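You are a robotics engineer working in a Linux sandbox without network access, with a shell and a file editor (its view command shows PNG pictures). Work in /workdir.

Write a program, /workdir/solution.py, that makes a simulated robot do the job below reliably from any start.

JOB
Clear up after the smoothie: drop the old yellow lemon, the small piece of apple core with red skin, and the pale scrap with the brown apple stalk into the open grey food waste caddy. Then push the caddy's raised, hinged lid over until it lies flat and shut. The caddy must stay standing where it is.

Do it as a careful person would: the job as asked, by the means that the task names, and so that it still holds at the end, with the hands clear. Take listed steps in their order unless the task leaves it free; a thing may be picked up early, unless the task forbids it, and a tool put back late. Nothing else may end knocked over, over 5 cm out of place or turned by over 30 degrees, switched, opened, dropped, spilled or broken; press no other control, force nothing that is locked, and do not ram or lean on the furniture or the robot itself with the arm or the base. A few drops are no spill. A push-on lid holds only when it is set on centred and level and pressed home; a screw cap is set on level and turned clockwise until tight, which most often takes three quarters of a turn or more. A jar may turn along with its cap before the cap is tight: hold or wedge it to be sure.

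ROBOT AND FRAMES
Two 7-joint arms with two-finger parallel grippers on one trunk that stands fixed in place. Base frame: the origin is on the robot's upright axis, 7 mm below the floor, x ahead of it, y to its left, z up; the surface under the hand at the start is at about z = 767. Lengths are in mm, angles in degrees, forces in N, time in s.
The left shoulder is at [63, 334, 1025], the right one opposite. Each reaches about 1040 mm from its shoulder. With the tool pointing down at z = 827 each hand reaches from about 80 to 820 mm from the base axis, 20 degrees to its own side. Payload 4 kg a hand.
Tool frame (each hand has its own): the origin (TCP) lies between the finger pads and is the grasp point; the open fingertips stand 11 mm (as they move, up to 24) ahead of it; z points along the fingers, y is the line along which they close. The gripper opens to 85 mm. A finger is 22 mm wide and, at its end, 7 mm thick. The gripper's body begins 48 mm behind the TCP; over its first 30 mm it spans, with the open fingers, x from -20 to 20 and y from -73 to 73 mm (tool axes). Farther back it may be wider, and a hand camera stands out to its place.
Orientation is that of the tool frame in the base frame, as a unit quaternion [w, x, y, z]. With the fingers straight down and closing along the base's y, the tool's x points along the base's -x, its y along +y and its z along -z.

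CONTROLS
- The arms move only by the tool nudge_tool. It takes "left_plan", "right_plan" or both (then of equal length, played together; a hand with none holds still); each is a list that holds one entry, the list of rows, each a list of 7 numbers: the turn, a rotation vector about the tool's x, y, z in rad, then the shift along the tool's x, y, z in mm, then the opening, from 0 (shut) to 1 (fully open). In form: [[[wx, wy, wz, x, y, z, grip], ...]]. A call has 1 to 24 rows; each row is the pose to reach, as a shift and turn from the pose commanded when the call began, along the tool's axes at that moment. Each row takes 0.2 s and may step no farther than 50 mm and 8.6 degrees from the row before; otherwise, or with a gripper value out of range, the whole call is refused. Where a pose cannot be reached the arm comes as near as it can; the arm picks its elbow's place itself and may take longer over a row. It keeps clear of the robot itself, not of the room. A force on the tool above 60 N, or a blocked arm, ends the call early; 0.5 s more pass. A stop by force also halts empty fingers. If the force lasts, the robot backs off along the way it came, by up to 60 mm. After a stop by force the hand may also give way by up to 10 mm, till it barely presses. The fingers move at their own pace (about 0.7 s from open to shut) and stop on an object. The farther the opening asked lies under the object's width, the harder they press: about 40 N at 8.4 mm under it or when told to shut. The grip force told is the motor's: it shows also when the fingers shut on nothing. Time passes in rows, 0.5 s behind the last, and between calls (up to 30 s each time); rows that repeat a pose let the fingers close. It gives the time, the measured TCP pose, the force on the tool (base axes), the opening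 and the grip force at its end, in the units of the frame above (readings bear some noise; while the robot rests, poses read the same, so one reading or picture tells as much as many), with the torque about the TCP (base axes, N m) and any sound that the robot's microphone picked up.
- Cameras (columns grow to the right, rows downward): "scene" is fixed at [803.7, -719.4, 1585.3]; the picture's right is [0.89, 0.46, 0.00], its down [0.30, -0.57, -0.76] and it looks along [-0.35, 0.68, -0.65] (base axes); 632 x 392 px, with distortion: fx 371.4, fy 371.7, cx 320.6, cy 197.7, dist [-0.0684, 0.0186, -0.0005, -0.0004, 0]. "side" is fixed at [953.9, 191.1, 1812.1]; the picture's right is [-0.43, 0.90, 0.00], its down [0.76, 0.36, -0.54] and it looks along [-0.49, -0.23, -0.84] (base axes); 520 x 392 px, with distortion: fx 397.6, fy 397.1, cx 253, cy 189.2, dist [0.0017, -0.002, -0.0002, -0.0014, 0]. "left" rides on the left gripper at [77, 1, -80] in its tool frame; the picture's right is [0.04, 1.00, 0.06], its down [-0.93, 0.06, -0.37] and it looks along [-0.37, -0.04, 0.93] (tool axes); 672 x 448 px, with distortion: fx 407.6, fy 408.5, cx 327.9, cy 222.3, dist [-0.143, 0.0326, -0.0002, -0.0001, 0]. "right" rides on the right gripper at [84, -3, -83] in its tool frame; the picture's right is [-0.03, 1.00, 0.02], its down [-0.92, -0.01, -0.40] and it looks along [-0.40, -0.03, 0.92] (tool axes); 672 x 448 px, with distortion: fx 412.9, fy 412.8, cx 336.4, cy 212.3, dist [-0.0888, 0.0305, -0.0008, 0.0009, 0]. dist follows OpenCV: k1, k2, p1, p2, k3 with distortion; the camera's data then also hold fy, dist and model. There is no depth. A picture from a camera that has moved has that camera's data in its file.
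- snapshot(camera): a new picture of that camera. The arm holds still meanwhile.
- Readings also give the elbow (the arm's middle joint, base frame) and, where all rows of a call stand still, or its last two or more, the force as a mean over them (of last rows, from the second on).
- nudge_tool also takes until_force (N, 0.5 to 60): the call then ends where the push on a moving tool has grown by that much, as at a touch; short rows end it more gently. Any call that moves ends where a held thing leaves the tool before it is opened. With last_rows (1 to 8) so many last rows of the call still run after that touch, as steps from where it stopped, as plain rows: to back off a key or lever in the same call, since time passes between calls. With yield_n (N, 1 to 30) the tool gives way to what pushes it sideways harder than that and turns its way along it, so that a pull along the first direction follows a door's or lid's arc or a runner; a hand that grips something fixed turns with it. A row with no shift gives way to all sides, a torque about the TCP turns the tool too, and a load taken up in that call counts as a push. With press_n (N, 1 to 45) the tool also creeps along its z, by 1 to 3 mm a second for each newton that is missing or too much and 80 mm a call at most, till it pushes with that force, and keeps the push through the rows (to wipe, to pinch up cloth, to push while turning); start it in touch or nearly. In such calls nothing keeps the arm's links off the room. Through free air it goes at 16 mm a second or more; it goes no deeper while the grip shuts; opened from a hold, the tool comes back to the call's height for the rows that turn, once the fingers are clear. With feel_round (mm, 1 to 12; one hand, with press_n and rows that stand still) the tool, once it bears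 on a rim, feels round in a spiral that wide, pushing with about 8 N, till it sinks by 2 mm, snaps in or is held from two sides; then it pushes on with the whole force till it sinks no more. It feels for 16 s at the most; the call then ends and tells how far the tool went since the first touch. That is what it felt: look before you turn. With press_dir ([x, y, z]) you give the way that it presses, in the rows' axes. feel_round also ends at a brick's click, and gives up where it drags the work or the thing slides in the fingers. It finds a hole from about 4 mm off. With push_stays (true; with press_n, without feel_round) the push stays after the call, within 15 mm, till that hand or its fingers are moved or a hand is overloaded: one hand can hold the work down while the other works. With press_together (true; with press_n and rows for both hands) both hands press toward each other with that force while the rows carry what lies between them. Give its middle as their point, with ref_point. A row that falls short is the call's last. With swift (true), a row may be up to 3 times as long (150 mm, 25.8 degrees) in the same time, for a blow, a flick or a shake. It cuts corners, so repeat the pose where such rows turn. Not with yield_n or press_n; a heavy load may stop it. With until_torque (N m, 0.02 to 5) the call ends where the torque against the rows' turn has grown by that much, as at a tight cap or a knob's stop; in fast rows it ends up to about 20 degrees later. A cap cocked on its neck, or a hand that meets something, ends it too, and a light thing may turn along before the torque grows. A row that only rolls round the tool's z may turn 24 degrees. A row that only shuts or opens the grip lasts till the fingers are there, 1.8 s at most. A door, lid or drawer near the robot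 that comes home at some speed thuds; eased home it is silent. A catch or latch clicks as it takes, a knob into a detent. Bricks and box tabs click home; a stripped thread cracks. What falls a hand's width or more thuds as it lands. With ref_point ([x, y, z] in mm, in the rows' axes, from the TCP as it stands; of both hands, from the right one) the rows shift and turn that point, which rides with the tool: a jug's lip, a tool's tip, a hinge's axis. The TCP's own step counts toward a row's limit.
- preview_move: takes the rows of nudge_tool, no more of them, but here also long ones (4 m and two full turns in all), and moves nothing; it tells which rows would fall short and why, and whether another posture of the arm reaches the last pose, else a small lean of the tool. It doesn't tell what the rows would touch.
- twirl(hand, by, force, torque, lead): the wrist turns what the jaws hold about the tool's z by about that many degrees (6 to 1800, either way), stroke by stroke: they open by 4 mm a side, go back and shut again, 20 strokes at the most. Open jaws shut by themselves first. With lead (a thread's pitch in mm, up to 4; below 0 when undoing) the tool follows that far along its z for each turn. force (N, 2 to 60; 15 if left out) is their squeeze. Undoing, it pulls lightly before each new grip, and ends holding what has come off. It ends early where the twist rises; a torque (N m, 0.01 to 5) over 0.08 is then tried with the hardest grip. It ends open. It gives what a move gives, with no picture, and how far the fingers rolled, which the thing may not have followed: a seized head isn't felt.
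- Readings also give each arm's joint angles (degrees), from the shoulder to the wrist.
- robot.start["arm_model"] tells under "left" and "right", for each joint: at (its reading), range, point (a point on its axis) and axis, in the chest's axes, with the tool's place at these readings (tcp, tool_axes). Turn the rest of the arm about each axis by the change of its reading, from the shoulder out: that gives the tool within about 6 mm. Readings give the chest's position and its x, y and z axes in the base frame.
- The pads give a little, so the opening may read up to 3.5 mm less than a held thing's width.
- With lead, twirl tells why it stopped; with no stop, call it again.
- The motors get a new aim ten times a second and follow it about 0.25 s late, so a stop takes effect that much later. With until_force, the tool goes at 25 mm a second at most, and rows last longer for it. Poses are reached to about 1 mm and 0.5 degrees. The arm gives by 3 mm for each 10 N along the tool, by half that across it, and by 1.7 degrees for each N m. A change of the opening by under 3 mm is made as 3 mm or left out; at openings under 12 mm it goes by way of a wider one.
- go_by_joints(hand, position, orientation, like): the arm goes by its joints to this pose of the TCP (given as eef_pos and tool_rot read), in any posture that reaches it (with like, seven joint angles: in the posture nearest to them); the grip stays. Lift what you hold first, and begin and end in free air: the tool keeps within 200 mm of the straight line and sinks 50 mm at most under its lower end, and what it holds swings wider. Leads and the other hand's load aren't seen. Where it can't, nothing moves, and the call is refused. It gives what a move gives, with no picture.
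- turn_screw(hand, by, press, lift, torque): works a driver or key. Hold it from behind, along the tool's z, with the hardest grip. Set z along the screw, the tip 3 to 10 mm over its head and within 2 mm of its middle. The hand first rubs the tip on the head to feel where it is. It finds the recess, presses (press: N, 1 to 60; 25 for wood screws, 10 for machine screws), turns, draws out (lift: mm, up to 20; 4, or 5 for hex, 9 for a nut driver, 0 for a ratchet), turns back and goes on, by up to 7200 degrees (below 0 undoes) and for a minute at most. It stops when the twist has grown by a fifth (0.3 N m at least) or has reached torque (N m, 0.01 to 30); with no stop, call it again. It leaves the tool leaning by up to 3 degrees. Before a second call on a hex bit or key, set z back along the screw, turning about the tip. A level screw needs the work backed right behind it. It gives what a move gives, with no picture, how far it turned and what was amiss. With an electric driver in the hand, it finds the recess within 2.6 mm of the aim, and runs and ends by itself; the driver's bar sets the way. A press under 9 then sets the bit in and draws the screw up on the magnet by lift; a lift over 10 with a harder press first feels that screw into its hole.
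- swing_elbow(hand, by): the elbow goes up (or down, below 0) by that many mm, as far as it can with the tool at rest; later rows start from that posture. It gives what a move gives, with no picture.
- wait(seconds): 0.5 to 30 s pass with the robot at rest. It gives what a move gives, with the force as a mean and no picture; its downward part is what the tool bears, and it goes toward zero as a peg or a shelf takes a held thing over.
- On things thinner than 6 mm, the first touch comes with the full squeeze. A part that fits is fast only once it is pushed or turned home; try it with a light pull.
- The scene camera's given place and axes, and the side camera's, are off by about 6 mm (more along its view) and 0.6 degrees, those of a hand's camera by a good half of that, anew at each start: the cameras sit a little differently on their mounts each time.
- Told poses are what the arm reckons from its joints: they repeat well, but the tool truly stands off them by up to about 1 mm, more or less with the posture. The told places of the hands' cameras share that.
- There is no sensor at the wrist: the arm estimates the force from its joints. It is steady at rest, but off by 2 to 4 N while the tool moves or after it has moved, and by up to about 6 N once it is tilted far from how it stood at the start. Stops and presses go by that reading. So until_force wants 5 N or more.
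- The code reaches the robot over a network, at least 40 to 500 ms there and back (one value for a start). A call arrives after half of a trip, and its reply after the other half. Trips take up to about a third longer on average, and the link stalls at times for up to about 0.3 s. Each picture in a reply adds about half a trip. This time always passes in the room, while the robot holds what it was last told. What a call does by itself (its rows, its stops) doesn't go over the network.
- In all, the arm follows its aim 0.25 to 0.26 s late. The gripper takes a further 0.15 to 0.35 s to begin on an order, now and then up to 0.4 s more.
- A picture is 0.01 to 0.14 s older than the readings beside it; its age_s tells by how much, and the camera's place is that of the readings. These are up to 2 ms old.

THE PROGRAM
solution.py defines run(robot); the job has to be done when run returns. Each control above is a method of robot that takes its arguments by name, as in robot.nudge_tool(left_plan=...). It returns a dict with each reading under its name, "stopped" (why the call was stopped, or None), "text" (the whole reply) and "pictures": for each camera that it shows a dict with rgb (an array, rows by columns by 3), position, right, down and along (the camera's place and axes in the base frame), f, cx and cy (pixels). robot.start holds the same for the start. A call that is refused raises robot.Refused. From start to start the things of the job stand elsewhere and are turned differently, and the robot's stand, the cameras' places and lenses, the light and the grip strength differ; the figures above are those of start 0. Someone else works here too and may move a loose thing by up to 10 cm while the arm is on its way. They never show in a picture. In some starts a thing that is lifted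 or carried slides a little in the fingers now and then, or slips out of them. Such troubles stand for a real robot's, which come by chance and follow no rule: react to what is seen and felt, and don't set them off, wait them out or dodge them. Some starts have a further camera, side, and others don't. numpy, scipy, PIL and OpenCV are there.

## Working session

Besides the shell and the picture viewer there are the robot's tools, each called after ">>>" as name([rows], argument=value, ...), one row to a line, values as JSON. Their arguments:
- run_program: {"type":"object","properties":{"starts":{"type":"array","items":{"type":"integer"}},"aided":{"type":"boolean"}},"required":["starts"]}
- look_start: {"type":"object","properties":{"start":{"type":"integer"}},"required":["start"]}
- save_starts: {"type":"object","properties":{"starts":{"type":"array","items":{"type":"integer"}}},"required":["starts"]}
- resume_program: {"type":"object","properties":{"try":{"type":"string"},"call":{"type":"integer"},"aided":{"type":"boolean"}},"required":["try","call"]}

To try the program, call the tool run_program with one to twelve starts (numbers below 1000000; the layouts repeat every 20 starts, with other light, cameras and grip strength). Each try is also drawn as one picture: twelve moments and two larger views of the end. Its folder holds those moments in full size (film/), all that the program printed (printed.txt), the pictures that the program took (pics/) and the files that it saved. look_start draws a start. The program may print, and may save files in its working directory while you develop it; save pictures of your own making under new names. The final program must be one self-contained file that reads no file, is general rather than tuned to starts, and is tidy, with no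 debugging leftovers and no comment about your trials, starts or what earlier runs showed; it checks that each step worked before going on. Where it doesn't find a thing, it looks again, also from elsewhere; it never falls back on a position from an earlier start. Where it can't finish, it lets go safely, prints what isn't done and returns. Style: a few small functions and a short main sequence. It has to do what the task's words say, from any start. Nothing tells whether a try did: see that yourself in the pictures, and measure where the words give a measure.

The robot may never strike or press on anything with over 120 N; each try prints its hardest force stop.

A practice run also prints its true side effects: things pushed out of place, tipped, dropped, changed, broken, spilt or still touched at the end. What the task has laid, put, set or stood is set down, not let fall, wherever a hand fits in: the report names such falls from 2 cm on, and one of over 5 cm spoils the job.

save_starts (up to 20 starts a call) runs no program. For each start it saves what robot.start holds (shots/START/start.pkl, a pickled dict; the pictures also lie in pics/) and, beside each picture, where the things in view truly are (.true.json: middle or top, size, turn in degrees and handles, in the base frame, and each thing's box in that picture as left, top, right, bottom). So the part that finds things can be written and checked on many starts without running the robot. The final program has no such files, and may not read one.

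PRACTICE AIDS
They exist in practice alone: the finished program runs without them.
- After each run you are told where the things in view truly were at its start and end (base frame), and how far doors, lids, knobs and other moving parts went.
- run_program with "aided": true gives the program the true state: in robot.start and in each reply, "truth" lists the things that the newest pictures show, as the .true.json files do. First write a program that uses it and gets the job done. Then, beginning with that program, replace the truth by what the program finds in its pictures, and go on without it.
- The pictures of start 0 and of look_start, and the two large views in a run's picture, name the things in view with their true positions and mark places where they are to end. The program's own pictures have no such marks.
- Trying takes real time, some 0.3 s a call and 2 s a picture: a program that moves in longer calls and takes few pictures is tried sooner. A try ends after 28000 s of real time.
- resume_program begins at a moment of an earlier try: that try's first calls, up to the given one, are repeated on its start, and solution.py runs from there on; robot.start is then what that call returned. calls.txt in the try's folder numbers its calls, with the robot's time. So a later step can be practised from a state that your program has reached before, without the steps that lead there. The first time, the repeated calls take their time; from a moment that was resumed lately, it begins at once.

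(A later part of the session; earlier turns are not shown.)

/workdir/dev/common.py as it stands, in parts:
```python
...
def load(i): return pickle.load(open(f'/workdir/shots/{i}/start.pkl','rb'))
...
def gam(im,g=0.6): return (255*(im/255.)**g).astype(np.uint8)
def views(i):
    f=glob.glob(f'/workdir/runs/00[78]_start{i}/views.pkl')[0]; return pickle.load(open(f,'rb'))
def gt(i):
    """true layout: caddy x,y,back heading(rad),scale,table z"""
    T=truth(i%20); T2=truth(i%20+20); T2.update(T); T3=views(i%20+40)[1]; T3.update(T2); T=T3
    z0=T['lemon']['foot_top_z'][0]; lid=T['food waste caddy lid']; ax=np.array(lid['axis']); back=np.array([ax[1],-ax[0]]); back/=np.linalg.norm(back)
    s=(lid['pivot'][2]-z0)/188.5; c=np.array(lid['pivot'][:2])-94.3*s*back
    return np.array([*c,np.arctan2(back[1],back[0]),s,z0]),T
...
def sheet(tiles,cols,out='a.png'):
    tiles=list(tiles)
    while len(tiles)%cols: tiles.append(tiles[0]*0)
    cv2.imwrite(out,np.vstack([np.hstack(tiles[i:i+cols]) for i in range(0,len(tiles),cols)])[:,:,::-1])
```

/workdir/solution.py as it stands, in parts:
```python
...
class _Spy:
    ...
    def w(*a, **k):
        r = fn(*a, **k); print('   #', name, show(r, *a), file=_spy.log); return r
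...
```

```bash
cd /workdir/runs && cat > ../dev/lg <<'E'
#!/bin/sh
# lg rundir from to
sed 's/{.*}//; s/the commanded pose.*//; s/the force on the tool changed by as much as was asked/touch/' /workdir/runs/$1/log.txt | sed -n "${2:-1},${3:-9999}p" | cut -c1-${4:-170}
E
chmod +x ../dev/lg; ../dev/lg 012_start104 1 75
```

```text
1 l survey [333.7, 172.6, 1257.4]  f [0, 0, 0] o 85.2 0.1
2 r survey [361.7, -101.4, 1257.5]  f [0, 0, 0] o 85.2 0.1
5 l survey>withdraw>move_to [362.3, 287.5, 1307.3] dq11 f [2, -2, 1] o 85.2 0.0
8 l survey>withdraw>move_to [379.8, 396.8, 1317.0] dq28 f [0, -2, 2] o 85.2 0.1
10 l survey>withdraw>move_to [399.5, 458.0, 1324.3] dq4 f [2, -2, 2] o 85.2 0.1
12 l survey>withdraw>move_to [399.8, 540.4, 1340.2] dq2 f [1, -3, 2] o 85.2 0.0
15 r survey>withdraw>move_to [388.9, -236.3, 1304.7] dq4 f [-1, 0, 0] o 85.2 0.1
18 r survey>withdraw>move_to [398.5, -396.9, 1319.8] dq10 f [1, -2, 0] o 85.2 0.0
20 r survey>withdraw>move_to [399.9, -540.2, 1340.4] dq4 f [4, 3, 0] o 85.2 0.0
23 l survey>tour>move_to [430.9, 394.9, 1300.1] dq12 f [2, -1, 2] o 85.2 0.0
26 l survey>tour>move_to [417.1, 284.2, 1297.8] dq3 f [0, -2, 0] o 85.2 0.0
29 l survey>tour>move_to [390.3, 189.7, 1339.7] dq2 f [1, 0, 1] o 85.2 0.0
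   pic 0 left survey>tour 
32 l survey>tour>move_to [560.3, 90.4, 1329.8] dq4 f [1, -2, 0] o 85.2 0.1
   pic 1 left survey>tour 
36 l survey>tour>move_to [551.5, 301.5, 1271.6] dq2 f [1, -4, 1] o 85.2 0.1
39 l survey>tour>move_to [485.6, 439.7, 1277.0] dq0 f [1, -2, 1] o 85.2 0.0
41 l survey>tour>move_to [400.0, 539.9, 1339.9] dq4 f [2, -2, 2] o 85.2 0.1
   pic 2 left survey>tour 
46 r survey>tour>move_to [430.0, -395.7, 1299.4] dq12 f [3, 1, 0] o 85.2 0.1
49 r survey>tour>move_to [416.8, -284.9, 1297.4] dq1 f [1, -2, 0] o 85.2 0.0
51 r survey>tour>move_to [390.1, -190.0, 1339.7] dq2 f [3, 0, 1] o 85.2 0.1
   pic 3 right survey>tour 
54 r survey>tour>move_to [560.3, -90.2, 1330.5] dq4 f [2, 0, 1] o 85.2 0.1
   pic 4 right survey>tour 
58 r survey>tour>move_to [551.6, -301.6, 1270.7] dq2 f [0, 2, 1] o 85.2 0.0
61 r survey>tour>move_to [485.5, -439.3, 1275.8] dq5 f [2, 2, 0] o 85.2 0.1
64 r survey>tour>move_to [399.3, -539.8, 1339.5] dq4 f [4, 3, -2] o 85.2 0.1
   pic 5 right survey>tour 
   # find_table 767.5
   pic 6 scene survey>take_stock 
   # fit_caddy (402, ([562.0, -171.0, 767.5], 148, 0.984))
   # take_stock (np.float64(767.5), [528.0, 450.0, 767.5], ([562.0, -171.0, 767.5], 148, 0.984), )
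   # plan_grasp ('left', ('0.35', 'tilt', 15, [287.0, 306.0, 798.0], [14, 7, 0, 128, -15, 55, 136]))
   # plan_grasp ('right', ('0.35', 'tilt', 0, [287.0, 306.0, 798.0], [70, 59, 0, 32, 0, 88, 3]))
   # plan_drop ('left', None)
   # plan_drop ('right', ('1.76', 'tilt', 8, [570.0, -176.0, 951.0], [13, 29, 0, 71, 7, 77, -1]))
   # plan_grasp ('right', ('0.35', 'tilt', 0, [287.0, 306.0, 798.0], [70, 59, 0, 32, 0, 88, 3]))
89 r pick_up>line_up>approach>move_to [387.0, -295.6, 1288.3] dq8 f [1, -1, -1] o 85.2 0.1
91 r pick_up>line_up>approach>move_to [393.5, -168.4, 1235.0] dq1 f [1, -1, -1] o 85.2 0.1
93 r pick_up>line_up>approach>move_to [334.2, -27.8, 1174.7] dq1 f [2, -2, 0] o 85.2 0.0
96 r pick_up>line_up>approach>move_to [287.0, 305.9, 922.4] dq2 f [2, -2, 1] o 85.2 0.0
97 r pick_up>line_up>approach>go [287.1, 306.1, 922.4]  f [2, -2, 0] o 85.2 0.1
   pic 7 right pick_up>line_up>sight_near 
   # sight_near ('lemon', [290.1, 306.5, 767.5], 3978, 'axis', 68, 'w 59.1')
   # plan_grasp ('right', ('0.00', 'tilt', 0, [290.0, 306.0, 798.0], [70, 59, 0, 32, 0, 89, 2]))
98 r pick_up>line_up>approach>go [290.1, 307.4, 922.5]  f [0, 0, 2] o 85.2 0.1
99 r pick_up>line_up>go [290.7, 306.3, 867.5]  f [1, 0, -1] o 85.2 0.0
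   pic 8 right pick_up>line_up>sight_near 
   # sight_near ('lemon', [289.5, 304.8, 767.5], 4101, 'axis', 69, 'w 59.9')
104 r pick_up [288.8, 305.0, 798.0]  f [2, -2, 1] o 85.2 0.0
105 r pick_up>grip_gently>set_grip [288.8, 304.9, 798.0]  f [2, -2, 2] o 63.2 0.0
107 r pick_up>grip_gently>set_grip [288.9, 304.9, 798.0]  f [2, -2, 1] o 60.4 0.0
108 r pick_up>grip_gently>set_grip [289.3, 304.6, 798.7]  f [1, -2, 2] o 54.8 36.0
109 r pick_up>go [289.3, 306.0, 802.1]  f [1, -1, 2] o 56.8 0.1 stopped in row 2 (right hand): the held thing left the tool; 
110 r withdraw [289.0, 305.4, 851.1]  f [0, 0, -3] o 56.8 0.7
114 r withdraw>move_to [302.6, 124.4, 1098.4] dq3 f [2, 0, -1] o 56.8 0.0 heard: thud
116 r withdraw>move_to [395.0, -54.2, 1192.5] dq2 f [0, 0, -1] o 56.4 0.2
118 r withdraw>move_to [384.8, -206.3, 1272.3] dq6 f [1, 0, -2] o 56.8 0.1
120 r withdraw>move_to [433.9, -365.2, 1304.4] dq6 f [1, 0, -2] o 56.4 0.0
122 r withdraw>move_to [399.9, -540.3, 1340.0] dq3 f [2, 1, 1] o 56.8 0.0
124 r withdraw>set_grip [400.2, -539.9, 1340.0]  f [2, 2, 1] o 85.2 0.0
128 l search>take_stock>tour>move_to [430.2, 396.0, 1300.0] dq11 f [2, -2, 2] o 85.2 0.0
131 l search>take_stock>tour>move_to [416.8, 285.4, 1297.8] dq1 f [2, -1, 2] o 85.2 0.0
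134 l search>take_stock>tour>move_to [389.7, 190.0, 1340.7] dq2 f [3, -2, 1] o 85.2 0.1
   pic 9 left search>take_stock>tour 
137 l search>take_stock>tour>move_to [560.3, 90.0, 1330.2] dq4 f [3, -2, -1] o 85.2 0.0
   pic 10 left search>take_stock>tour 
142 l search>take_stock>tour>move_to [551.8, 301.9, 1271.1] dq1 f [1, -2, 1] o 85.2 0.0
145 l search>take_stock>tour>move_to [485.1, 439.8, 1276.5] dq3 f [4, -3, 2] o 85.2 0.0
148 l search>take_stock>tour>move_to [400.5, 540.1, 1339.7] dq2 f [3, -2, 1] o 85.2 0.0
   pic 11 left search>take_stock>tour 
152 r search>take_stock>tour>move_to [430.4, -395.2, 1299.4] dq12 f [2, -1, 0] o 85.2 0.1
155 r search>take_stock>tour>move_to [416.6, -284.9, 1297.8] dq6 f [2, -1, 1] o 85.2 0.0
158 r search>take_stock>tour>move_to [390.2, -189.7, 1340.0] dq2 f [3, -1, 0] o 85.2 0.2
```

```bash
cd /workdir/runs && for s in 100 101 106; do echo == $s; ../dev/lg 012_start$s 30 90 | grep -v '#\|pic ' | grep -A9 'pick_up \[' | head -16; done
```

```text
== 100
94 l pick_up [460.0, 205.2, 794.8]  f [0, 0, -1] o 85.2 0.0
95 l pick_up>grip_gently>set_grip [460.1, 205.1, 795.1]  f [0, 0, -1] o 59.2 0.1
96 l pick_up>grip_gently>set_grip [460.1, 205.1, 795.1]  f [0, 0, -1] o 56.4 0.1
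98 l pick_up>grip_gently>set_grip [460.1, 205.2, 795.4]  f [0, 0, 0] o 54.4 6.9
99 l pick_up>grip_gently>set_grip [460.0, 205.3, 795.4]  f [0, 0, -1] o 56.4 0.0
101 l pick_up>grip_gently>set_grip [460.2, 205.2, 795.9]  f [0, 1, 1] o 53.6 12.5
102 l pick_up>grip_gently>set_grip [460.2, 205.2, 795.9]  f [1, 1, 1] o 53.6 12.3
104 l pick_up>grip_gently>set_grip [460.3, 205.3, 796.0]  f [0, 1, 3] o 53.2 18.2
106 l pick_up>go [460.0, 204.9, 805.2]  f [0, 0, -2] o 53.2 18.7
107 l pick_up>go [460.0, 205.5, 827.6]  f [-1, 0, -2] o 53.2 18.7
--
162 r pick_up [796.7, 29.7, 818.3]  f [-2, 1, 1] o 38.4 0.0
166 r pick_up [797.7, 29.9, 798.9]  f [-2, 0, 1] o 38.4 0.4 stopped in row 15 (right hand): touch; the
== 101
90 l pick_up [405.3, 320.1, 793.9]  f [-2, 2, 2] o 85.2 0.1
91 l pick_up>grip_gently>set_grip [405.2, 320.1, 794.1]  f [-2, 2, 3] o 59.2 0.1
93 l pick_up>grip_gently>set_grip [405.4, 320.0, 794.3]  f [-2, 2, 3] o 56.7 6.9
94 l pick_up>grip_gently>set_grip [405.4, 320.0, 794.3]  f [-2, 2, 3] o 59.2 0.0
96 l pick_up>grip_gently>set_grip [405.4, 320.0, 795.2]  f [-3, 2, 6] o 56.1 12.6
98 l pick_up>grip_gently>set_grip [405.5, 320.0, 794.0]  f [-2, 2, 3] o 57.7 3.4
100 l pick_up>grip_gently>set_grip [405.6, 320.0, 793.8]  f [-2, 2, 2] o 53.6 0.8 stopped in row 2 (left hand): the held thing left the tool; 
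101 l pick_up>grip_gently>set_grip [405.6, 320.0, 794.4]  f [-3, 2, 3] o 49.6 9.5
102 l pick_up>grip_gently>set_grip [405.3, 319.9, 793.2]  f [-3, 2, 2] o 52.7 0.1
104 l pick_up>grip_gently>set_grip [405.3, 319.9, 793.6]  f [-3, 2, 3] o 48.0 0.2 stopped in row 2 (left hand): the held thing left the tool; 
== 106
117 r pick_up [538.7, -144.1, 790.2]  f [1, 3, 2] o 85.2 0.2
119 r pick_up>grip_gently>set_grip [538.9, -143.7, 790.6]  f [1, 3, 2] o 55.2 0.0
121 r pick_up>grip_gently>set_grip [538.9, -143.5, 791.2]  f [0, 3, 5] o 50.5 33.2
122 r pick_up>go [538.8, -143.6, 791.3]  f [1, 3, 0] o 52.8 3.0 stopped in row 1 (right hand): the held thing left the tool; 
124 r withdraw [542.8, -131.6, 839.6]  f [-1, 1, 0] o 52.8 3.4
128 r withdraw>move_to [374.3, -51.2, 978.6] dq2 f [1, 0, 0] o 52.8 2.7
130 r withdraw>move_to [395.5, -214.8, 1052.0] dq1 f [2, 0, 0] o 52.8 2.9
133 r withdraw>move_to [364.4, -327.9, 1141.2] dq1 f [2, 0, -2] o 52.8 3.2
135 r withdraw>move_to [412.7, -427.2, 1229.0] dq0 f [1, 0, -2] o 52.8 2.8
137 r withdraw>move_to [400.1, -540.0, 1339.9] dq3 f [3, 2, -2] o 52.8 2.8
```

```bash
cd /workdir/runs && ../dev/lg 012_start101 30 85 | grep -v move_to; ls 012_start104 012_start104/film; cd ../dev; cat > show.py <<'E'
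import sys
from common import *
tiles=[]
for a in sys.argv[2:]:
    d,ks=a.split(':'); start,P=pickle.load(open(glob.glob(f'/workdir/runs/*{d}/views.pkl')[-1],'rb'))
    for k in ks.split(','):
        im=cv2.resize(gam(np.asarray(P[int(k)]['pic']['rgb']),.7),(672,448)); cv2.putText(im,f'{d}:{k}',(5,18),0,.6,(255,0,255),2); tiles.append(im)
sheet(tiles,int(sys.argv[1]))
E
python3 show.py 2 start100:8 start101:8 start104:8 start106:8
```

```text
   # fit_caddy (475, ([616.0, -241.0, 764.0], 329, 0.916))
   # take_stock (np.float64(764.0), [596.0, 432.0, 764.0], ([616.0, -241.0, 764.0], 329, 0.916), )
   # plan_grasp ('left', ('0.17', 'tilt', 0, [407.0, 318.0, 794.0], [-2, 15, 0, 115, 0, 50, 9]))
   # plan_grasp ('right', ('0.77', 'tilt', 12, [407.0, 318.0, 797.0], [60, 56, 0, 40, 4, 72, -110]))
   # plan_drop ('left', ('2.29', 'tilt', 24, [608.0, -236.0, 935.0], [-46, 56, 0, 27, 0, 73, 165]))
   # plan_drop ('right', ('1.89', 'tilt', 16, [608.0, -236.0, 917.0], [18, 31, 0, 73, -16, 71, -104]))
   # plan_grasp ('left', ('0.17', 'tilt', 0, [407.0, 318.0, 794.0], [-2, 15, 0, 115, 0, 50, 9]))
84 l pick_up>line_up>approach>go [407.7, 318.5, 919.8]  f [0, 3, -1] o 85.2 0.1
   pic 7 left pick_up>line_up>sight_near 
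   # sight_near ('lemon', [406.1, 320.3, 764.0], 3265, 'axis', -15, 'w 56.8')
   # plan_grasp ('left', ('0.01', 'tilt', 0, [406.0, 320.0, 794.0], [-2, 15, 0, 116, 0, 50, 14]))
85 l pick_up>line_up>approach>go [405.1, 320.4, 918.7]  f [0, 2, 0] o 85.2 0.1
86 l pick_up>line_up>go [406.6, 320.4, 864.0]  f [-1, 0, 0] o 85.2 0.0
   pic 8 left pick_up>line_up>sight_near 
   # sight_near ('lemon', [405.7, 319.5, 764.0], 3166, 'axis', -14, 'w 55.8')
90 l pick_up [405.3, 320.1, 793.9]  f [-2, 2, 2] o 85.2 0.1
91 l pick_up>grip_gently>set_grip [405.2, 320.1, 794.1]  f [-2, 2, 3] o 59.2 0.1
93 l pick_up>grip_gently>set_grip [405.4, 320.0, 794.3]  f [-2, 2, 3] o 56.7 6.9
94 l pick_up>grip_gently>set_grip [405.4, 320.0, 794.3]  f [-2, 2, 3] o 59.2 0.0
96 l pick_up>grip_gently>set_grip [405.4, 320.0, 795.2]  f [-3, 2, 6] o 56.1 12.6
98 l pick_up>grip_gently>set_grip [405.5, 320.0, 794.0]  f [-2, 2, 3] o 57.7 3.4
100 l pick_up>grip_gently>set_grip [405.6, 320.0, 793.8]  f [-2, 2, 2] o 53.6 0.8 stopped in row 2 (left hand): the held thing left the tool; 
101 l pick_up>grip_gently>set_grip [405.6, 320.0, 794.4]  f [-3, 2, 3] o 49.6 9.5
102 l pick_up>grip_gently>set_grip [405.3, 319.9, 793.2]  f [-3, 2, 2] o 52.7 0.1
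104 l pick_up>grip_gently>set_grip [405.3, 319.9, 793.6]  f [-3, 2, 3] o 48.0 0.2 stopped in row 2 (left hand): the held thing left the tool; 
105 l pick_up>grip_gently>set_grip [405.4, 319.8, 794.2]  f [-3, 2, 4] o 45.6 20.0
107 l pick_up>go [405.5, 320.1, 803.9]  f [-2, 1, 1] o 45.6 20.1
108 l pick_up>go [405.6, 320.0, 825.7]  f [-3, 3, -3] o 45.6 20.0
110 l go [405.9, 320.3, 919.0]  f [-1, 3, -2] o 45.6 19.9
   # plan_drop ('left', ('2.40', 'tilt', 24, [608.0, -236.0, 935.0], [-46, 56, 0, 27, 0, 73, 165]))
125 l drop>approach_caddy>approach>go [608.3, -237.3, 1013.2]  f [-3, 1, -1] o 45.3 18.8
   pic 9 left drop>approach_caddy>caddy_has_moved 
   pic 10 right drop>approach_caddy>caddy_has_moved 
   pic 11 scene drop>approach_caddy>caddy_has_moved 
   # fit_caddy (121, ([615.9, -241.3, 764.0], 330, 0.916))
130 l drop [608.2, -235.6, 935.0]  f [-1, 4, 2] o 45.3 18.1
132 l drop>release>set_grip [608.1, -235.4, 934.8]  f [-1, 4, 2] o 74.1 0.1 heard: thud
134 l drop [607.4, -236.9, 1013.1]  f [-1, 3, 2] o 74.1 0.0
144 l withdraw>set_grip [399.7, 539.9, 1340.0]  f [-1, 5, 3] o 85.2 0.1
   # plan_grasp ('left', ('0.18', 'tilt', 0, [688.0, 253.0, 795.0], [-7, 50, 0, 51, 0, 78, 35]))
   # plan_grasp ('right', ('9.97', 'tilt', 30, [690.0, 253.0, 797.0], [41, 59, 0, 40, 4, 51, -8]))
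   # plan_drop ('left', ('1.76', 'tilt', 24, [608.0, -236.0, 935.0], [-46, 56, 0, 27, 0, 73, 165]))
   # plan_drop ('right', ('1.36', 'tilt', 16, [608.0, -236.0, 917.0], [15, 26, 0, 81, -11, 60, -130]))
   # plan_grasp ('left', ('0.18', 'tilt', 0, [688.0, 253.0, 795.0], [-7, 50, 0, 51, 0, 78, 35]))
156 l pick_up>line_up>approach>go [687.6, 252.9, 919.9]  f [0, 2, 2] o 85.2 0.1
012_start104:
calls.txt
film
film.png
log.txt
pics
printed.txt
solution.py
views.pkl

012_start104/film:
00_0s.png
01_20s.png
02_32s.png
03_51s.png
04_68s.png
05_103s.png
06_116s.png
07_142s.png
08_172s.png
09_195s.png
10_220s.png
11_251s.png
```

View /workdir/dev/a.png

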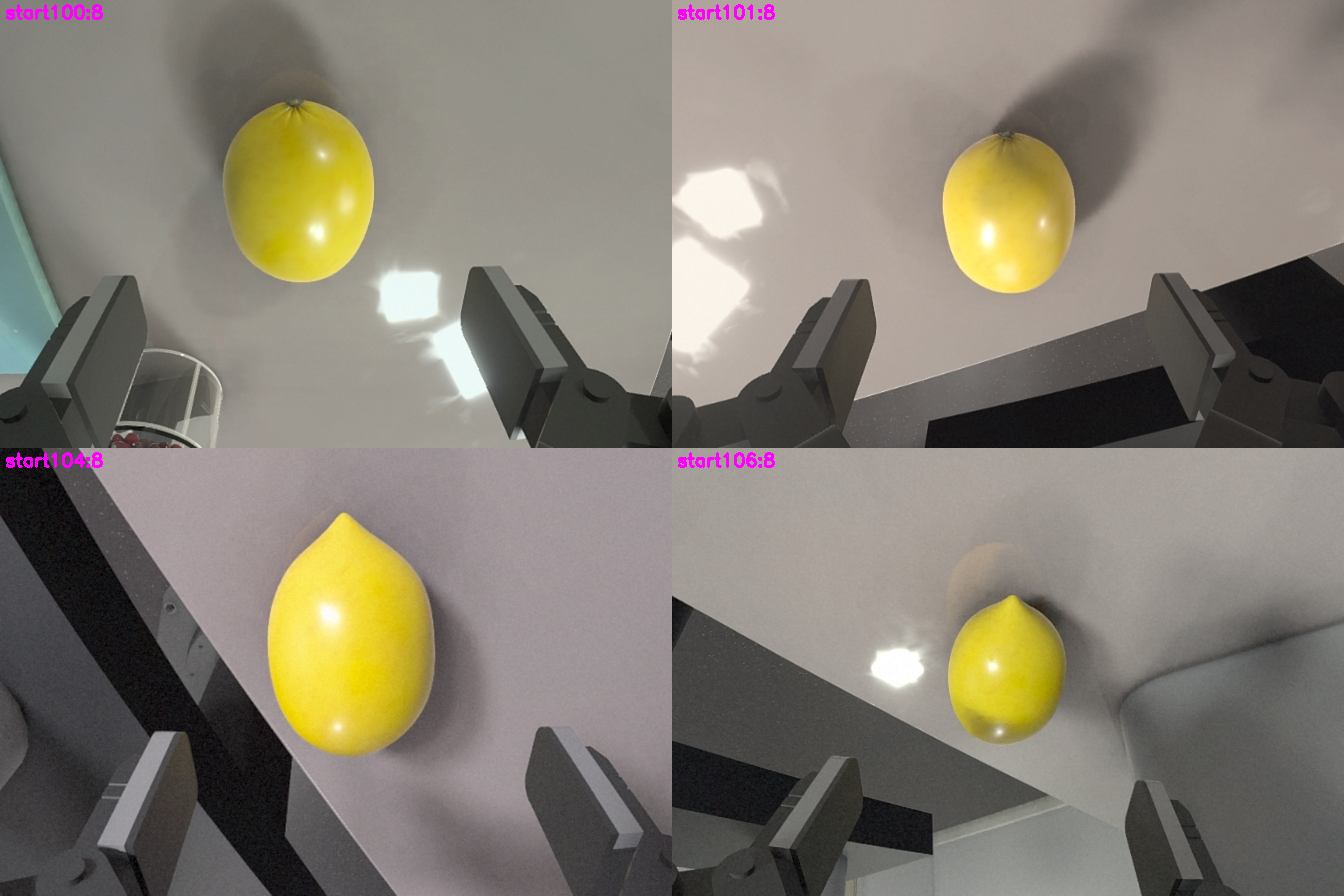

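```bash
cd /workdir/dev; python3 show.py 2 start100:9 start101:9; sed -n 36,52p ../runs/012_start101/calls.txt | cut -c1-250; grep -h "drop>release" ../runs/012_start10[01]/log.txt ../runs/009_start60/log.txt| cut -c1-120; python3 - <<'E'
from common import *
for i in (0,1,4,6): print(gt(i)[1]['lemon'])
E
```

```text
36 89.8 s nudge_tool
37 91.4 s nudge_tool
38 93.0 s nudge_tool
39 94.0 s nudge_tool
40 95.9 s nudge_tool
41 97.5 s nudge_tool
42 99.5 s nudge_tool
43 100.8 s nudge_tool
44 101.8 s nudge_tool
45 103.8 s nudge_tool
46 105.3 s nudge_tool
47 107.0 s nudge_tool
48 108.2 s nudge_tool
49 109.8 s nudge_tool
50 117.1 s go_by_joints
51 120.8 s go_by_joints
52 124.2 s go_by_joints
130 l drop>release>set_grip [467.4, -246.9, 933.4]  f [0, -2, -1] o 74.0 0.1 heard: thud
202 r drop>release>set_grip [467.8, -246.4, 933.6]  f [-2, 1, 0] o 50.3 0.0 heard: thud
270 l drop>release>set_grip [468.3, -246.8, 933.6]  f [-1, 0, 0] o 50.0 0.0 heard: thud
132 l drop>release>set_grip [608.1, -235.4, 934.8]  f [-1, 4, 2] o 74.1 0.1 heard: thud
195 l drop>release>set_grip [608.5, -235.9, 935.1]  f [-2, 1, 0] o 49.9 0.4 heard: thud
259 l drop>release>set_grip [608.2, -235.8, 935.0]  f [0, 3, 3] o 49.6 0.1 heard: thud
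123 r drop>release>set_grip [468.7, -244.1, 933.8]  f [-2, 0, 0] o 73.9 0.0  heard: thud
446 l drop>release>set_grip [467.7, -242.8, 934.2]  f [0, 2, 0] o 50.4 0.1  heard: thud
{'name': 'lemon', 'centre': [461.0, 208.0, 794.0], 'size': [81.0, 56.0, 55.0], 'yaw': -98.0, 'tilt': 0, 'foot_top_z': [767.0, 821.0], 'box': [323, 246, 350, 269]}
{'name': 'lemon', 'centre': [399.0, 321.0, 786.0], 'size': [86.0, 59.0, 58.0], 'yaw': -13.0, 'tilt': 0, 'foot_top_z': [757.0, 815.0], 'box': [231, 149, 256, 168]}
{'name': 'lemon', 'centre': [292.0, 309.0, 796.0], 'size': [86.0, 59.0, 58.0], 'yaw': -109.0, 'tilt': 0, 'foot_top_z': [767.0, 825.0], 'box': [329, 310, 351, 339]}
{'name': 'lemon', 'centre': [540.0, -145.0, 778.0], 'size': [79.0, 54.0, 53.0], 'yaw': -132.0, 'tilt': 0, 'foot_top_z': [751.0, 805.0], 'box': [302, 282, 329, 303]}
```

View /workdir/dev/a.png

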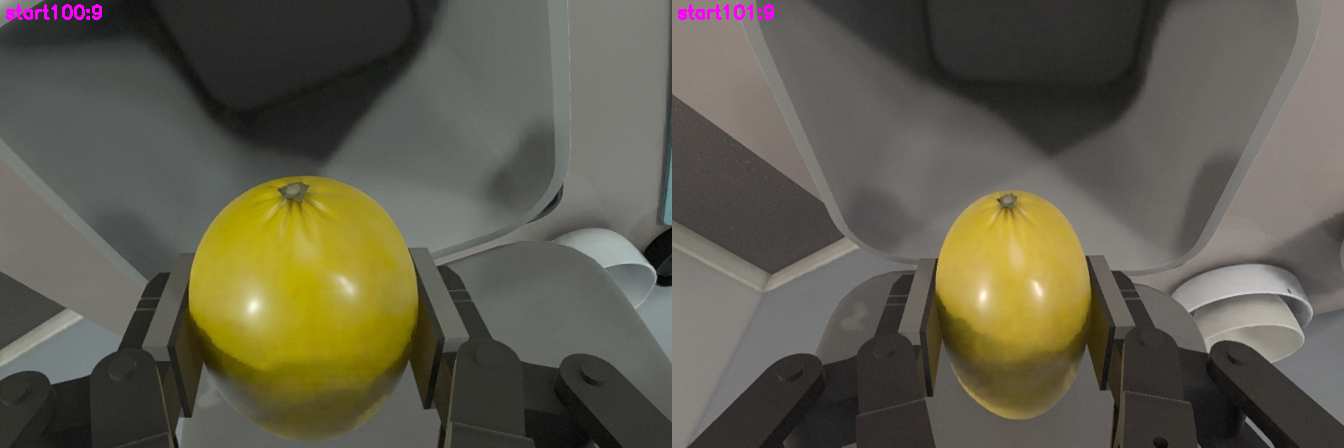

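```bash
cd /workdir/dev; for r in 009_start60 012_start100 012_start101 012_start106; do echo == $r; grep "pick_up" ../runs/$r/log.txt | grep -v "line_up\|pic " | sed 's/{.*}//' | awk '{o=0; for(i=1;i<=NF;i++) if($i=="o") o=i; printf "%s%s%s:%s/%s%s ", ($1-p>8?"\n":""), ($1-p>8?$1 $2 " ":""), ($3~/set_grip/?"g":($3~/go/?"L":"")), $(o+1), $(o+2), ($0~/left the/?"!":""); p=$1}'; echo; done; grep -h -i "lemon" ../runs/00[3-6]_start0/printed.txt | head -20 | cut -c1-200
```

```text
== 009_start60

93r :85.1/0.0 g:55.2/1.2 g:53.2/2.1 g:52.4/31.2 L:52.4/31.8 L:52.4/31.1 
171l :56.3/0.0 :56.3/0.2 :56.3/0.0 g:17.2/76.7 L:17.2/76.5 L:17.2/77.0 
414l :49.9/0.0 :49.9/0.6 :49.9/0.1 g:8.8/77.4 L:8.8/76.6 L:8.8/76.5 
== 012_start100

94l :85.2/0.0 g:59.2/0.1 g:56.4/0.1 g:54.4/6.9 g:56.4/0.0 g:53.6/12.5 g:53.6/12.3 g:53.2/18.2 L:53.2/18.7 L:53.2/18.7 
162r :38.4/0.0 :38.4/0.4 g:25.2/0.4 g:21.9/1.8 g:21.9/12.5 g:21.9/13.0 g:21.6/21.3 L:21.6/20.9 L:21.6/20.9 
232l :34.0/0.0 :34.0/0.0 g:13.9/0.1 g:10.0/0.5 g:9.2/35.6 L:9.2/34.8 L:9.2/35.1 
== 012_start101

90l :85.2/0.1 g:59.2/0.1 g:56.7/6.9 g:59.2/0.0 g:56.1/12.6 g:57.7/3.4 g:53.6/0.8! g:49.6/9.5 g:52.7/0.1 g:48.0/0.2! g:45.6/20.0 L:45.6/20.1 L:45.6/20.0 
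161l :36.3/0.0 :36.3/0.2 g:23.2/0.6 g:20.8/2.9 g:20.8/28.2 L:20.8/28.1 L:20.8/27.7 
224l :34.1/0.1 :34.1/0.2 g:12.1/0.1 g:9.3/2.3 g:8.7/50.9 L:8.7/51.1 L:8.7/51.8 
== 012_start106

117r :85.2/0.2 g:55.2/0.0 g:50.5/33.2 L:52.8/3.0! 
557l :44.5/0.0 :44.5/0.0 g:32.5/1.2 g:26.8/0.8 g:24.8/0.8 g:22.8/5.9 g:22.5/19.4 L:22.5/19.3 L:22.5/19.4 
629l :37.2/0.1 :37.2/0.0 g:24.5/0.8 g:20.5/6.6 g:23.5/0.3 g:18.8/0.1 g:17.2/7.0 g:19.2/0.0 g:16.5/6.0 g:12.0/8.0 
687l :38.0/0.1 :38.0/0.3 g:24.8/0.3 g:20.8/0.0 g:17.2/0.3 g:15.2/2.2! g:11.5/3.0 g:11.5/10.5 g:12.5/0.1 g:7.2/0.0 
741l :38.5/0.2 :38.5/0.1 g:25.2/0.0 g:22.5/0.0 g:17.5/0.9 g:16.0/3.6 g:12.8/5.3 g:12.0/11.9 g:13.2/0.0 g:8.8/0.1 g:4.8/0.1 
805l :46.8/0.0 :46.8/0.8 g:34.0/0.9 g:30.8/0.1 g:27.2/0.3 g:24.8/0.4 g:20.8/0.1 g:17.5/0.0 g:12.5/0.1 g:8.8/0.4 
992l :34.0/0.0 :34.0/0.1 g:14.0/0.0 g:10.8/0.1 g:8.5/3.9 g:8.5/30.9 L:8.5/30.9 L:8.5/31.5 
[{'name': 'apple core scrap', 'centre': [795.0, 35.0, 780.0], 'size': [28.0, 35.0, 13.0], 'yaw': -29.0, 'tilt': 0, 'foot_top_z': [774.0, 787.0]}, {'name': 'caddy', 'top': [477.0, -249.0, 771.0], 'size
0.20307564735412598 {'stopped': None, 'text': 'right hand would fall short: row 1, 2, 3, 4, 5, 6, 7 (row 1: joint 6 at its end (1 is at the shoulder); short by 70.0 mm and 0.0 degrees; no clear postur
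0.13146042823791504 {'stopped': None, 'text': 'right hand would fall short: row 4, 6, 7 (row 4: joint 6 at its end (1 is at the shoulder); short by 10.0 mm and 0.0 degrees; no clear posture reaches th
```

```bash
cd /workdir/dev; cat > x3.py <<'E'
def run(robot):
    h='left' if robot.start['left_eef_pos'][2]<1000 else 'right'
    def g(o,n=1):
        r=robot.nudge_tool(**{h+'_plan':[[[0,0,0,0,0,0,o/85]]*n]}); w=robot.wait(seconds=1.5)
        print(o,n,'t%.1f'%r['clock'],r[h+'_opening'],r[h+'_grasp_force'],'->',w[h+'_opening'],w[h+'_grasp_force'],'fz',w[h+'_ft_force'][2],r['stopped'] or '',[l for l in (r['text']+w['text']).split('\n') if 'heard' in l])
    def size():
        r=robot.snapshot(camera=h); print([t for t in r['truth'] if t['name']=='lemon'])
    size()
    for o in (58,57,56,55,54,53,52,51):
        g(63); g(o)
    size()
E
cp x3.py ../solution.py
```

```text
(no output)
```

>>> resume_program(try="012_start101", call=36, aided=true)

```text
start 101: the program ran to its end; ended at 144 s after 34 calls; force stops 0; side effects: lemon is still touched; picture: runs/013_start101/film.png
truly, at the start (base frame, mm): apple core scrap middle [688.0, 257.0, 770.0], turned -100.0 degrees; caddy top [614.0, -244.0, 760.0], turned -121.0 degrees; apple stalk scrap middle [732.0, 389.0, 768.0], turned -69.0 degrees; lemon middle [399.0, 321.0, 786.0], turned -13.0 degrees; food waste caddy lid middle [688.0, -287.0, 1021.0], turned to 85.0 degrees (shut 0.0, open 108.0)
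truly, at the end (base frame, mm): apple core scrap middle [688.0, 257.0, 770.0], turned -100.0 degrees; caddy top [614.0, -244.0, 760.0], turned -121.0 degrees; apple stalk scrap middle [732.0, 389.0, 768.0], turned -69.0 degrees; lemon middle [398.0, 321.0, 786.0], turned -13.0 degrees; food waste caddy lid middle [688.0, -287.0, 1021.0], turned to 85.0 degrees (shut 0.0, open 108.0); apple piece middle [577.0, 449.0, 905.0], turned -82.0 degrees; apple piece middle [588.0, 414.0, 923.0], turned 135.0 degrees; tall blender cup middle [601.0, 439.0, 877.0], turned 174.0 degrees; apple piece middle [579.0, 434.0, 927.0], turned -81.0 degrees; raspberry middle [603.0, 414.0, 926.0], turned -179.0 degrees; raspberry middle [600.0, 449.0, 914.0], turned 61.0 degrees; raspberry middle [607.0, 433.0, 920.0], turned -77.0 degrees; apple piece middle [600.0, 463.0, 930.0], turned -85.0 degrees; apple piece middle [620.0, 427.0, 933.0], turned 60.0 degrees; apple piece middle [621.0, 445.0, 926.0], turned -85.0 degrees; apple piece middle [576.0, 631.0, 771.0], turned -52.0 degrees
truly, parts that move: food waste caddy lid turns from 0 (shut) to 108 (open) degrees: 85 at the start, 85 to 85 on the way, 85 at the end; food waste caddy handle turns from -94 (shut) to 94 (open) degrees: -94 at the start, -94 to -94 on the way, -94 at the end
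[{'name': 'lemon', 'centre': [399.0, 321.0, 786.0], 'size': [86.0, 59.0, 58.0], 'yaw': -13.0, 'tilt': 0, 'foot_top_z': [757.0, 815.0]}]
63 1 t91.2 63.2 0.0 -> 63.2 0.0 fz 2.6  []
58 1 t94.3 58.3 0.3 -> 58.3 0.7 fz 2.6  []
63 1 t97.6 63.5 0.1 -> 63.5 0.1 fz 2.6  []
57 1 t101.6 57.4 0.2 -> 57.4 0.0 fz 1.8 stopped in row 1 (left hand): the held thing left the tool; the commanded pose is now the measured one []
63 1 t104.9 63.2 0.2 -> 63.2 0.1 fz 1.8  []
56 1 t108.2 56.4 0.0 -> 56.4 0.5 fz 1.8  []
63 1 t111.5 63.2 0.1 -> 63.2 0.0 fz 1.8  []
55 1 t114.9 55.5 1.2 -> 55.5 1.5 fz 2.0  []
63 1 t118.2 63.5 0.7 -> 63.2 0.1 fz 1.8  []
54 1 t121.7 53.9 8.0 -> 53.9 7.6 fz 3.2  []
63 1 t125.0 63.2 0.1 -> 63.2 0.0 fz 1.5  []
53 1 t128.3 53.6 10.9 -> 53.6 10.8 fz 3.2  []
63 1 t131.7 62.9 0.1 -> 62.9 0.2 fz 1.6  []
52 1 t134.9 53.6 10.9 -> 53.6 10.0 fz 3.2  []
63 1 t138.3 62.9 0.1 -> 62.9 0.0 fz 2.1  []
51 1 t141.8 53.3 13.8 -> 53.3 13.2 fz 3.7  []
[{'name': 'lemon', 'centre': [398.0, 321.0, 786.0], 'size': [86.0, 59.0, 58.0], 'yaw': -13.0, 'tilt': 0, 'foot_top_z': [757.0, 815.0]}]
```

```bash
cd /workdir/dev; cat > x3.py <<'E'
def run(robot):
    h='left' if robot.start['left_eef_pos'][2]<1000 else 'right'
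    t=[robot.start['clock']]
    def p(tag,r):
        print('%s %.1fs %s/%s%s |'%(tag,r['clock']-t[0],r[h+'_opening'],r[h+'_grasp_force'],'!' if r['stopped'] else ''),end=' '); t[0]=r['clock']
    def g(o,n=1,dz=0): p('%s%sx%d'%('m' if dz else 'g',o,n),robot.nudge_tool(**{h+'_plan':[[[0,0,0,dz*(-1)**k,0,0,o/85] for k in range(n)]]}))
    def w(): p('w',robot.wait(seconds=.5))
    for o in (55,54,53,52,51,50,48):
        g(70); g(o); w(); g(o,2,.3); g(o,2,-.3); g(o,2); print()
E
cp x3.py ../solution.py
```

```text
(no output)
```

>>> resume_program(try="012_start101", call=36)

```text
start 101: the program ran to its end; ended at 136 s after 42 calls; force stops 0; side effects: lemon broken; lemon is still touched; picture: runs/014_start101/film.png
truly, at the start (base frame, mm): apple core scrap middle [688.0, 257.0, 770.0], turned -100.0 degrees; caddy top [614.0, -244.0, 760.0], turned -121.0 degrees; apple stalk scrap middle [732.0, 389.0, 768.0], turned -69.0 degrees; lemon middle [399.0, 321.0, 786.0], turned -13.0 degrees; food waste caddy lid middle [688.0, -287.0, 1021.0], turned to 85.0 degrees (shut 0.0, open 108.0)
truly, at the end (base frame, mm): apple core scrap middle [688.0, 257.0, 770.0], turned -100.0 degrees; caddy top [614.0, -244.0, 760.0], turned -121.0 degrees; apple stalk scrap middle [732.0, 389.0, 768.0], turned -69.0 degrees; lemon middle [399.0, 322.0, 786.0], turned -13.0 degrees; food waste caddy lid middle [688.0, -287.0, 1021.0], turned to 85.0 degrees (shut 0.0, open 108.0); apple piece middle [577.0, 449.0, 905.0], turned -82.0 degrees; apple piece middle [588.0, 414.0, 923.0], turned 135.0 degrees; tall blender cup middle [601.0, 439.0, 877.0], turned 174.0 degrees; apple piece middle [579.0, 434.0, 927.0], turned -81.0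 degrees; raspberry middle [603.0, 414.0, 926.0], turned -179.0 degrees; raspberry middle [600.0, 449.0, 914.0], turned 61.0 degrees; raspberry middle [607.0, 433.0, 920.0], turned -77.0 degrees; apple piece middle [600.0, 463.0, 930.0], turned -85.0 degrees; apple piece middle [620.0, 427.0, 933.0], turned 60.0 degrees; apple piece middle [621.0, 445.0, 926.0], turned -85.0 degrees; apple piece middle [576.0, 631.0, 771.0], turned -52.0 degrees
truly, parts that move: food waste caddy lid turns from 0 (shut) to 108 (open) degrees: 85 at the start, 85 to 85 on the way, 85 at the end
g70x1 1.2s 70.4/0.2 | g55x1 1.2s 52.4/53.0 | w 1.1s 55.2/0.1 | m55x2 0.6s 55.2/0.1! | m55x2 1.0s 55.2/0.1 | g55x2 1.1s 55.2/0.4 | 
g70x1 1.2s 70.1/1.0 | g54x1 1.2s 53.9/0.1 | w 1.1s 53.9/0.1 | m54x2 1.0s 53.9/0.3 | m54x2 1.0s 53.9/0.1 | g54x2 1.0s 53.9/0.4 | 
g70x1 1.3s 70.1/0.0 | g53x1 1.2s 53.6/1.3 | w 1.1s 53.6/1.8 | m53x2 1.0s 53.6/1.6 | m53x2 1.1s 53.6/1.4 | g53x2 1.0s 53.6/1.9 | 
g70x1 1.2s 70.4/0.1 | g52x1 2.0s 52.4/0.5! | w 1.1s 52.4/0.0 | m52x2 1.0s 52.4/0.3 | m52x2 1.0s 52.4/0.0 | g52x2 1.0s 52.4/0.6 | 
g70x1 1.3s 70.4/0.0 | g51x1 1.2s 51.5/1.4 | w 1.1s 51.5/1.1 | m51x2 1.0s 51.5/1.0 | m51x2 1.0s 51.5/1.3 | g51x2 1.0s 51.5/1.4 | 
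g70x1 1.2s 70.4/0.2 | g50x1 1.5s 49.9/8.1 | w 1.0s 49.9/8.7 | m50x2 1.0s 49.9/7.9 | m50x2 1.0s 49.9/8.3 | g50x2 1.1s 49.9/8.2 | 
g70x1 1.2s 70.4/0.2 | g48x1 1.2s 48.0/48.2 | w 1.1s 48.4/0.1 | m48x2 0.6s 48.4/0.2! | m48x2 1.0s 48.4/0.6 | g48x2 1.0s 48.4/0.1 |
```

>>> resume_program(try="012_start104", call=37)

```text
start 104: the program ran to its end; ended at 148 s after 42 calls; force stops 0; side effects: none; picture: runs/015_start104/film.png
truly, at the start (base frame, mm): apple core scrap middle [698.0, 408.0, 780.0], turned 39.0 degrees; apple stalk scrap middle [612.0, 209.0, 779.0], turned 32.0 degrees; lemon middle [292.0, 309.0, 796.0], turned -109.0 degrees; food waste caddy lid middle [485.0, -123.0, 1048.0], turned to 85.0 degrees (shut 0.0, open 108.0); food waste caddy handle middle [485.0, -122.0, 918.0], turned to -94.0 degrees (shut -94.0, open 94.0)
truly, at the end (base frame, mm): apple core scrap middle [698.0, 408.0, 780.0], turned 39.0 degrees; apple stalk scrap middle [612.0, 209.0, 779.0], turned 32.0 degrees; lemon middle [292.0, 309.0, 796.0], turned -109.0 degrees; food waste caddy lid middle [485.0, -123.0, 1048.0], turned to 85.0 degrees (shut 0.0, open 108.0); tall blender cup middle [534.0, 457.0, 887.0], turned 174.0 degrees; apple piece middle [533.0, 482.0, 941.0], turned -85.0 degrees; apple piece middle [508.0, 649.0, 782.0], turned -52.0 degrees; apple piece middle [549.0, 637.0, 782.0], turned 38.0 degrees
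truly, parts that move: food waste caddy lid turns from 0 (shut) to 108 (open) degrees: 85 at the start, 85 to 85 on the way, 85 at the end; food waste caddy handle turns from -94 (shut) to 94 (open) degrees: -94 at the start, -94 to -94 on the way, -94 at the end
g70x1 1.2s 70.4/0.0 | g55x1 1.4s 55.2/0.1 | w 1.2s 55.2/0.0 | m55x2 1.0s 55.2/0.1 | m55x2 1.1s 55.2/0.0 | g55x2 1.1s 55.2/0.1 | 
g70x1 1.2s 70.4/0.0 | g54x1 1.3s 54.5/0.0 | w 1.2s 54.5/0.1 | m54x2 1.1s 54.5/0.1 | m54x2 1.1s 54.5/0.1 | g54x2 1.1s 54.5/0.1 | 
g70x1 1.3s 70.4/0.0 | g53x1 1.4s 53.2/0.1 | w 1.2s 53.2/0.0 | m53x2 1.1s 53.2/0.1 | m53x2 1.1s 53.2/0.1 | g53x2 1.1s 53.2/0.0 | 
g70x1 1.2s 70.4/0.1 | g52x1 1.3s 52.4/0.2 | w 1.2s 52.4/0.0 | m52x2 1.1s 52.4/0.1 | m52x2 1.1s 52.4/0.1 | g52x2 1.1s 52.4/0.0 | 
g70x1 1.5s 70.4/0.1 | g51x1 1.3s 51.1/0.1 | w 1.2s 51.1/0.1 | m51x2 1.1s 51.1/0.1 | m51x2 1.0s 51.1/0.1 | g51x2 1.1s 51.1/0.0 | 
g70x1 1.5s 70.4/0.1 | g50x1 1.5s 50.4/0.0 | w 1.2s 50.4/0.0 | m50x2 1.2s 50.4/0.0 | m50x2 1.1s 50.4/0.0 | g50x2 1.1s 50.4/0.0 | 
g70x1 1.5s 70.4/0.1 | g48x1 1.3s 48.4/0.0 | w 1.2s 48.4/0.1 | m48x2 1.1s 48.4/0.0 | m48x2 1.1s 48.4/0.0 | g48x2 1.1s 48.4/0.0 |
```

```bash
cd /workdir/dev; for s in 100 104 106; do grep -m1 "pick_up \[" ../runs/012_start$s/log.txt | cut -c1-20; sed -n 35,42p ../runs/012_start$s/calls.txt | tr '\n' ';'; echo; done; grep -h "push_lid>set_grip" ../runs/012_start10[01]/log.txt | cut -c1-100; cat > x3.py <<'E'
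def run(robot):
    h='left' if robot.start['left_eef_pos'][2]<1000 else 'right'
    t=[robot.start['clock']]
    def p(tag,r):
        if tag: print('%s %.1fs %s/%s%s |'%(tag,r['clock']-t[0],r[h+'_opening'],r[h+'_grasp_force'],'!' if r['stopped'] else ''),end=' ')
        t[0]=r['clock']
    def g(o,n=1,dz=0): p(o<60 and '%s%sx%d'%('m' if dz else 'g',o,n),robot.nudge_tool(**{h+'_plan':[[[0,0,0,dz*(-1)**k,0,0,o/85] for k in range(n)]]}))
    def w(): p('w',robot.wait(seconds=.5))
    for o in (50,51,52,53,54):
        g(66); g(o); w(); w(); g(66,1,-.2);w(); g(o,1,.2); w(); w(); print()
E
cp x3.py ../solution.py
```

```text
94 l pick_up [460.0,
35 93.7 s nudge_tool;36 95.3 s nudge_tool;37 96.4 s nudge_tool;38 97.6 s nudge_tool;39 99.3 s nudge_tool;40 100.8 s nudge_tool;41 102.0 s nudge_tool;42 103.6 s nudge_tool;
104 r pick_up [288.8
35 96.7 s nudge_tool;36 96.9 s snapshot;37 98.1 s nudge_tool;38 99.3 s nudge_tool;39 99.6 s snapshot;40 103.5 s nudge_tool;41 105.2 s nudge_tool;42 106.8 s nudge_tool;
117 r pick_up [538.7
35 111.0 s nudge_tool;36 112.5 s nudge_tool;37 112.9 s snapshot;38 117.1 s nudge_tool;39 119.0 s nudge_tool;40 120.9 s nudge_tool;41 121.8 s nudge_tool;42 123.5 s nudge_tool;
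341 r push_lid>set_grip [400.2, -540.5, 1339.9]  f [-1, 1, 1] o 0.0 46.7
322 r push_lid>set_grip [399.8, -540.1, 1340.2]  f [1, -4, 2] o 0.0 73.3
```

>>> resume_program(try="012_start100", call=35)

```text
start 100: the program ran to its end; ended at 157 s after 45 calls; force stops 0; side effects: lemon is still touched; picture: runs/016_start100/film.png
truly, at the start (base frame, mm): apple core scrap middle [795.0, 35.0, 780.0], turned -29.0 degrees; caddy top [477.0, -249.0, 771.0], turned -102.0 degrees; apple stalk scrap middle [684.0, 103.0, 778.0], turned 100.0 degrees; lemon middle [461.0, 208.0, 794.0], turned -98.0 degrees; food waste caddy lid middle [567.0, -268.0, 1051.0], turned to 85.0 degrees (shut 0.0, open 108.0); food waste caddy handle middle [568.0, -269.0, 919.0], turned to -94.0 degrees (shut -94.0, open 94.0); apple piece middle [548.0, 299.0, 933.0], turned 131.0 degrees; raspberry middle [562.0, 298.0, 936.0], turned 176.0 degrees; food waste caddy middle [477.0, -249.0, 860.0], turned -102.0 degrees; apple piece middle [540.0, 320.0, 937.0], turned -85.0 degrees; apple piece middle [581.0, 309.0, 943.0], turned 56.0 degrees
truly, at the end (base frame, mm): apple core scrap middle [795.0, 35.0, 780.0], turned -29.0 degrees; caddy top [477.0, -249.0, 771.0], turned -102.0 degrees; apple stalk scrap middle [684.0, 103.0, 778.0], turned 100.0 degrees; lemon middle [460.0, 208.0, 794.0], turned -98.0 degrees; food waste caddy lid middle [567.0, -268.0, 1051.0], turned to 85.0 degrees (shut 0.0, open 108.0); tall blender cup middle [562.0, 323.0, 887.0], turned 169.0 degrees; apple piece middle [548.0, 299.0, 933.0], turned 131.0 degrees; apple piece middle [539.0, 335.0, 915.0], turned -87.0 degrees; raspberry middle [562.0, 298.0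, 936.0], turned 176.0 degrees; apple piece middle [540.0, 320.0, 937.0], turned -85.0 degrees; raspberry middle [568.0, 316.0, 930.0], turned -82.0 degrees; apple piece middle [581.0, 309.0, 943.0], turned 56.0 degrees; apple piece middle [583.0, 327.0, 936.0], turned -90.0 degrees; apple piece middle [563.0, 347.0, 940.0], turned -90.0 degrees; apple piece middle [553.0, 516.0, 781.0], turned -57.0 degrees; apple piece middle [593.0, 500.0, 781.0], turned 33.0 degrees
truly, parts that move: food waste caddy lid turns from 0 (shut) to 108 (open) degrees: 85 at the start, 85 to 85 on the way, 85 at the end; food waste caddy handle turns from -94 (shut) to 94 (open) degrees: -94 at the start, -94 to -94 on the way, -94 at the end
g50x1 1.9s 53.2/16.1 | w 1.3s 53.2/16.3 | w 1.3s 53.2/15.7 | w 1.2s 66.5/0.1 | m50x1 2.3s 53.6/15.7 | w 1.2s 53.6/16.0 | w 1.3s 53.6/15.9 | 
g51x1 1.6s 54.1/9.3 | w 1.2s 54.1/10.3 | w 1.3s 54.1/10.4 | w 1.2s 66.0/0.0 | m51x1 1.6s 54.1/10.8 | w 1.3s 54.1/11.6 | w 1.3s 54.1/10.6 | 
g52x1 1.4s 54.1/8.2 | w 1.3s 54.1/8.0 | w 1.2s 54.1/7.7 | w 1.3s 66.5/0.0 | m52x1 1.4s 54.4/7.0 | w 1.3s 54.4/7.1 | w 1.2s 54.4/7.1 | 
g53x1 2.3s 55.3/0.1! | w 1.2s 54.4/7.6 | w 1.3s 54.4/7.3 | w 1.3s 66.5/0.0 | m53x1 2.1s 54.7/5.7! | w 1.3s 54.7/4.3 | w 1.3s 54.7/4.3 | 
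g54x1 1.3s 54.7/2.3 | w 1.3s 54.7/3.3 | w 1.3s 54.7/2.3 | w 1.3s 66.5/0.1 | m54x1 1.4s 55.3/1.8 | w 1.3s 55.3/1.8 | w 1.2s 55.3/1.9 |
```

```bash
cd /workdir/dev; cat > x3.py <<'E'
def run(robot):
    h,k=('left','right') if robot.start['left_eef_pos'][2]<1000 else ('right','left')
    def g(o,n=1):
        r=robot.nudge_tool(**{h+'_plan':[[[0,0,0,0,0,0,o/85]]*n],k+'_plan':[[[0,0,0,3*(-1)**j*(1 if o>60 else -1),0,0,1] for j in range(n)]]}); return r
    def s(r): return '%s/%s%s'%(r[h+'_opening'],r[h+'_grasp_force'],'!' if r['stopped'] else '')
    print([a for a in robot.snapshot(camera='scene')])
    for o in (46,50,52,53):
        for n in (1,1,2,3,4):
            t=g(70,3)['clock']; r=g(o,n); print(o,'%.1f'%(r['clock']-t),s(r),s(g(o)),s(g(o)),end=' | ')
        print()
E
cp x3.py ../solution.py
```

```text
(no output)
```

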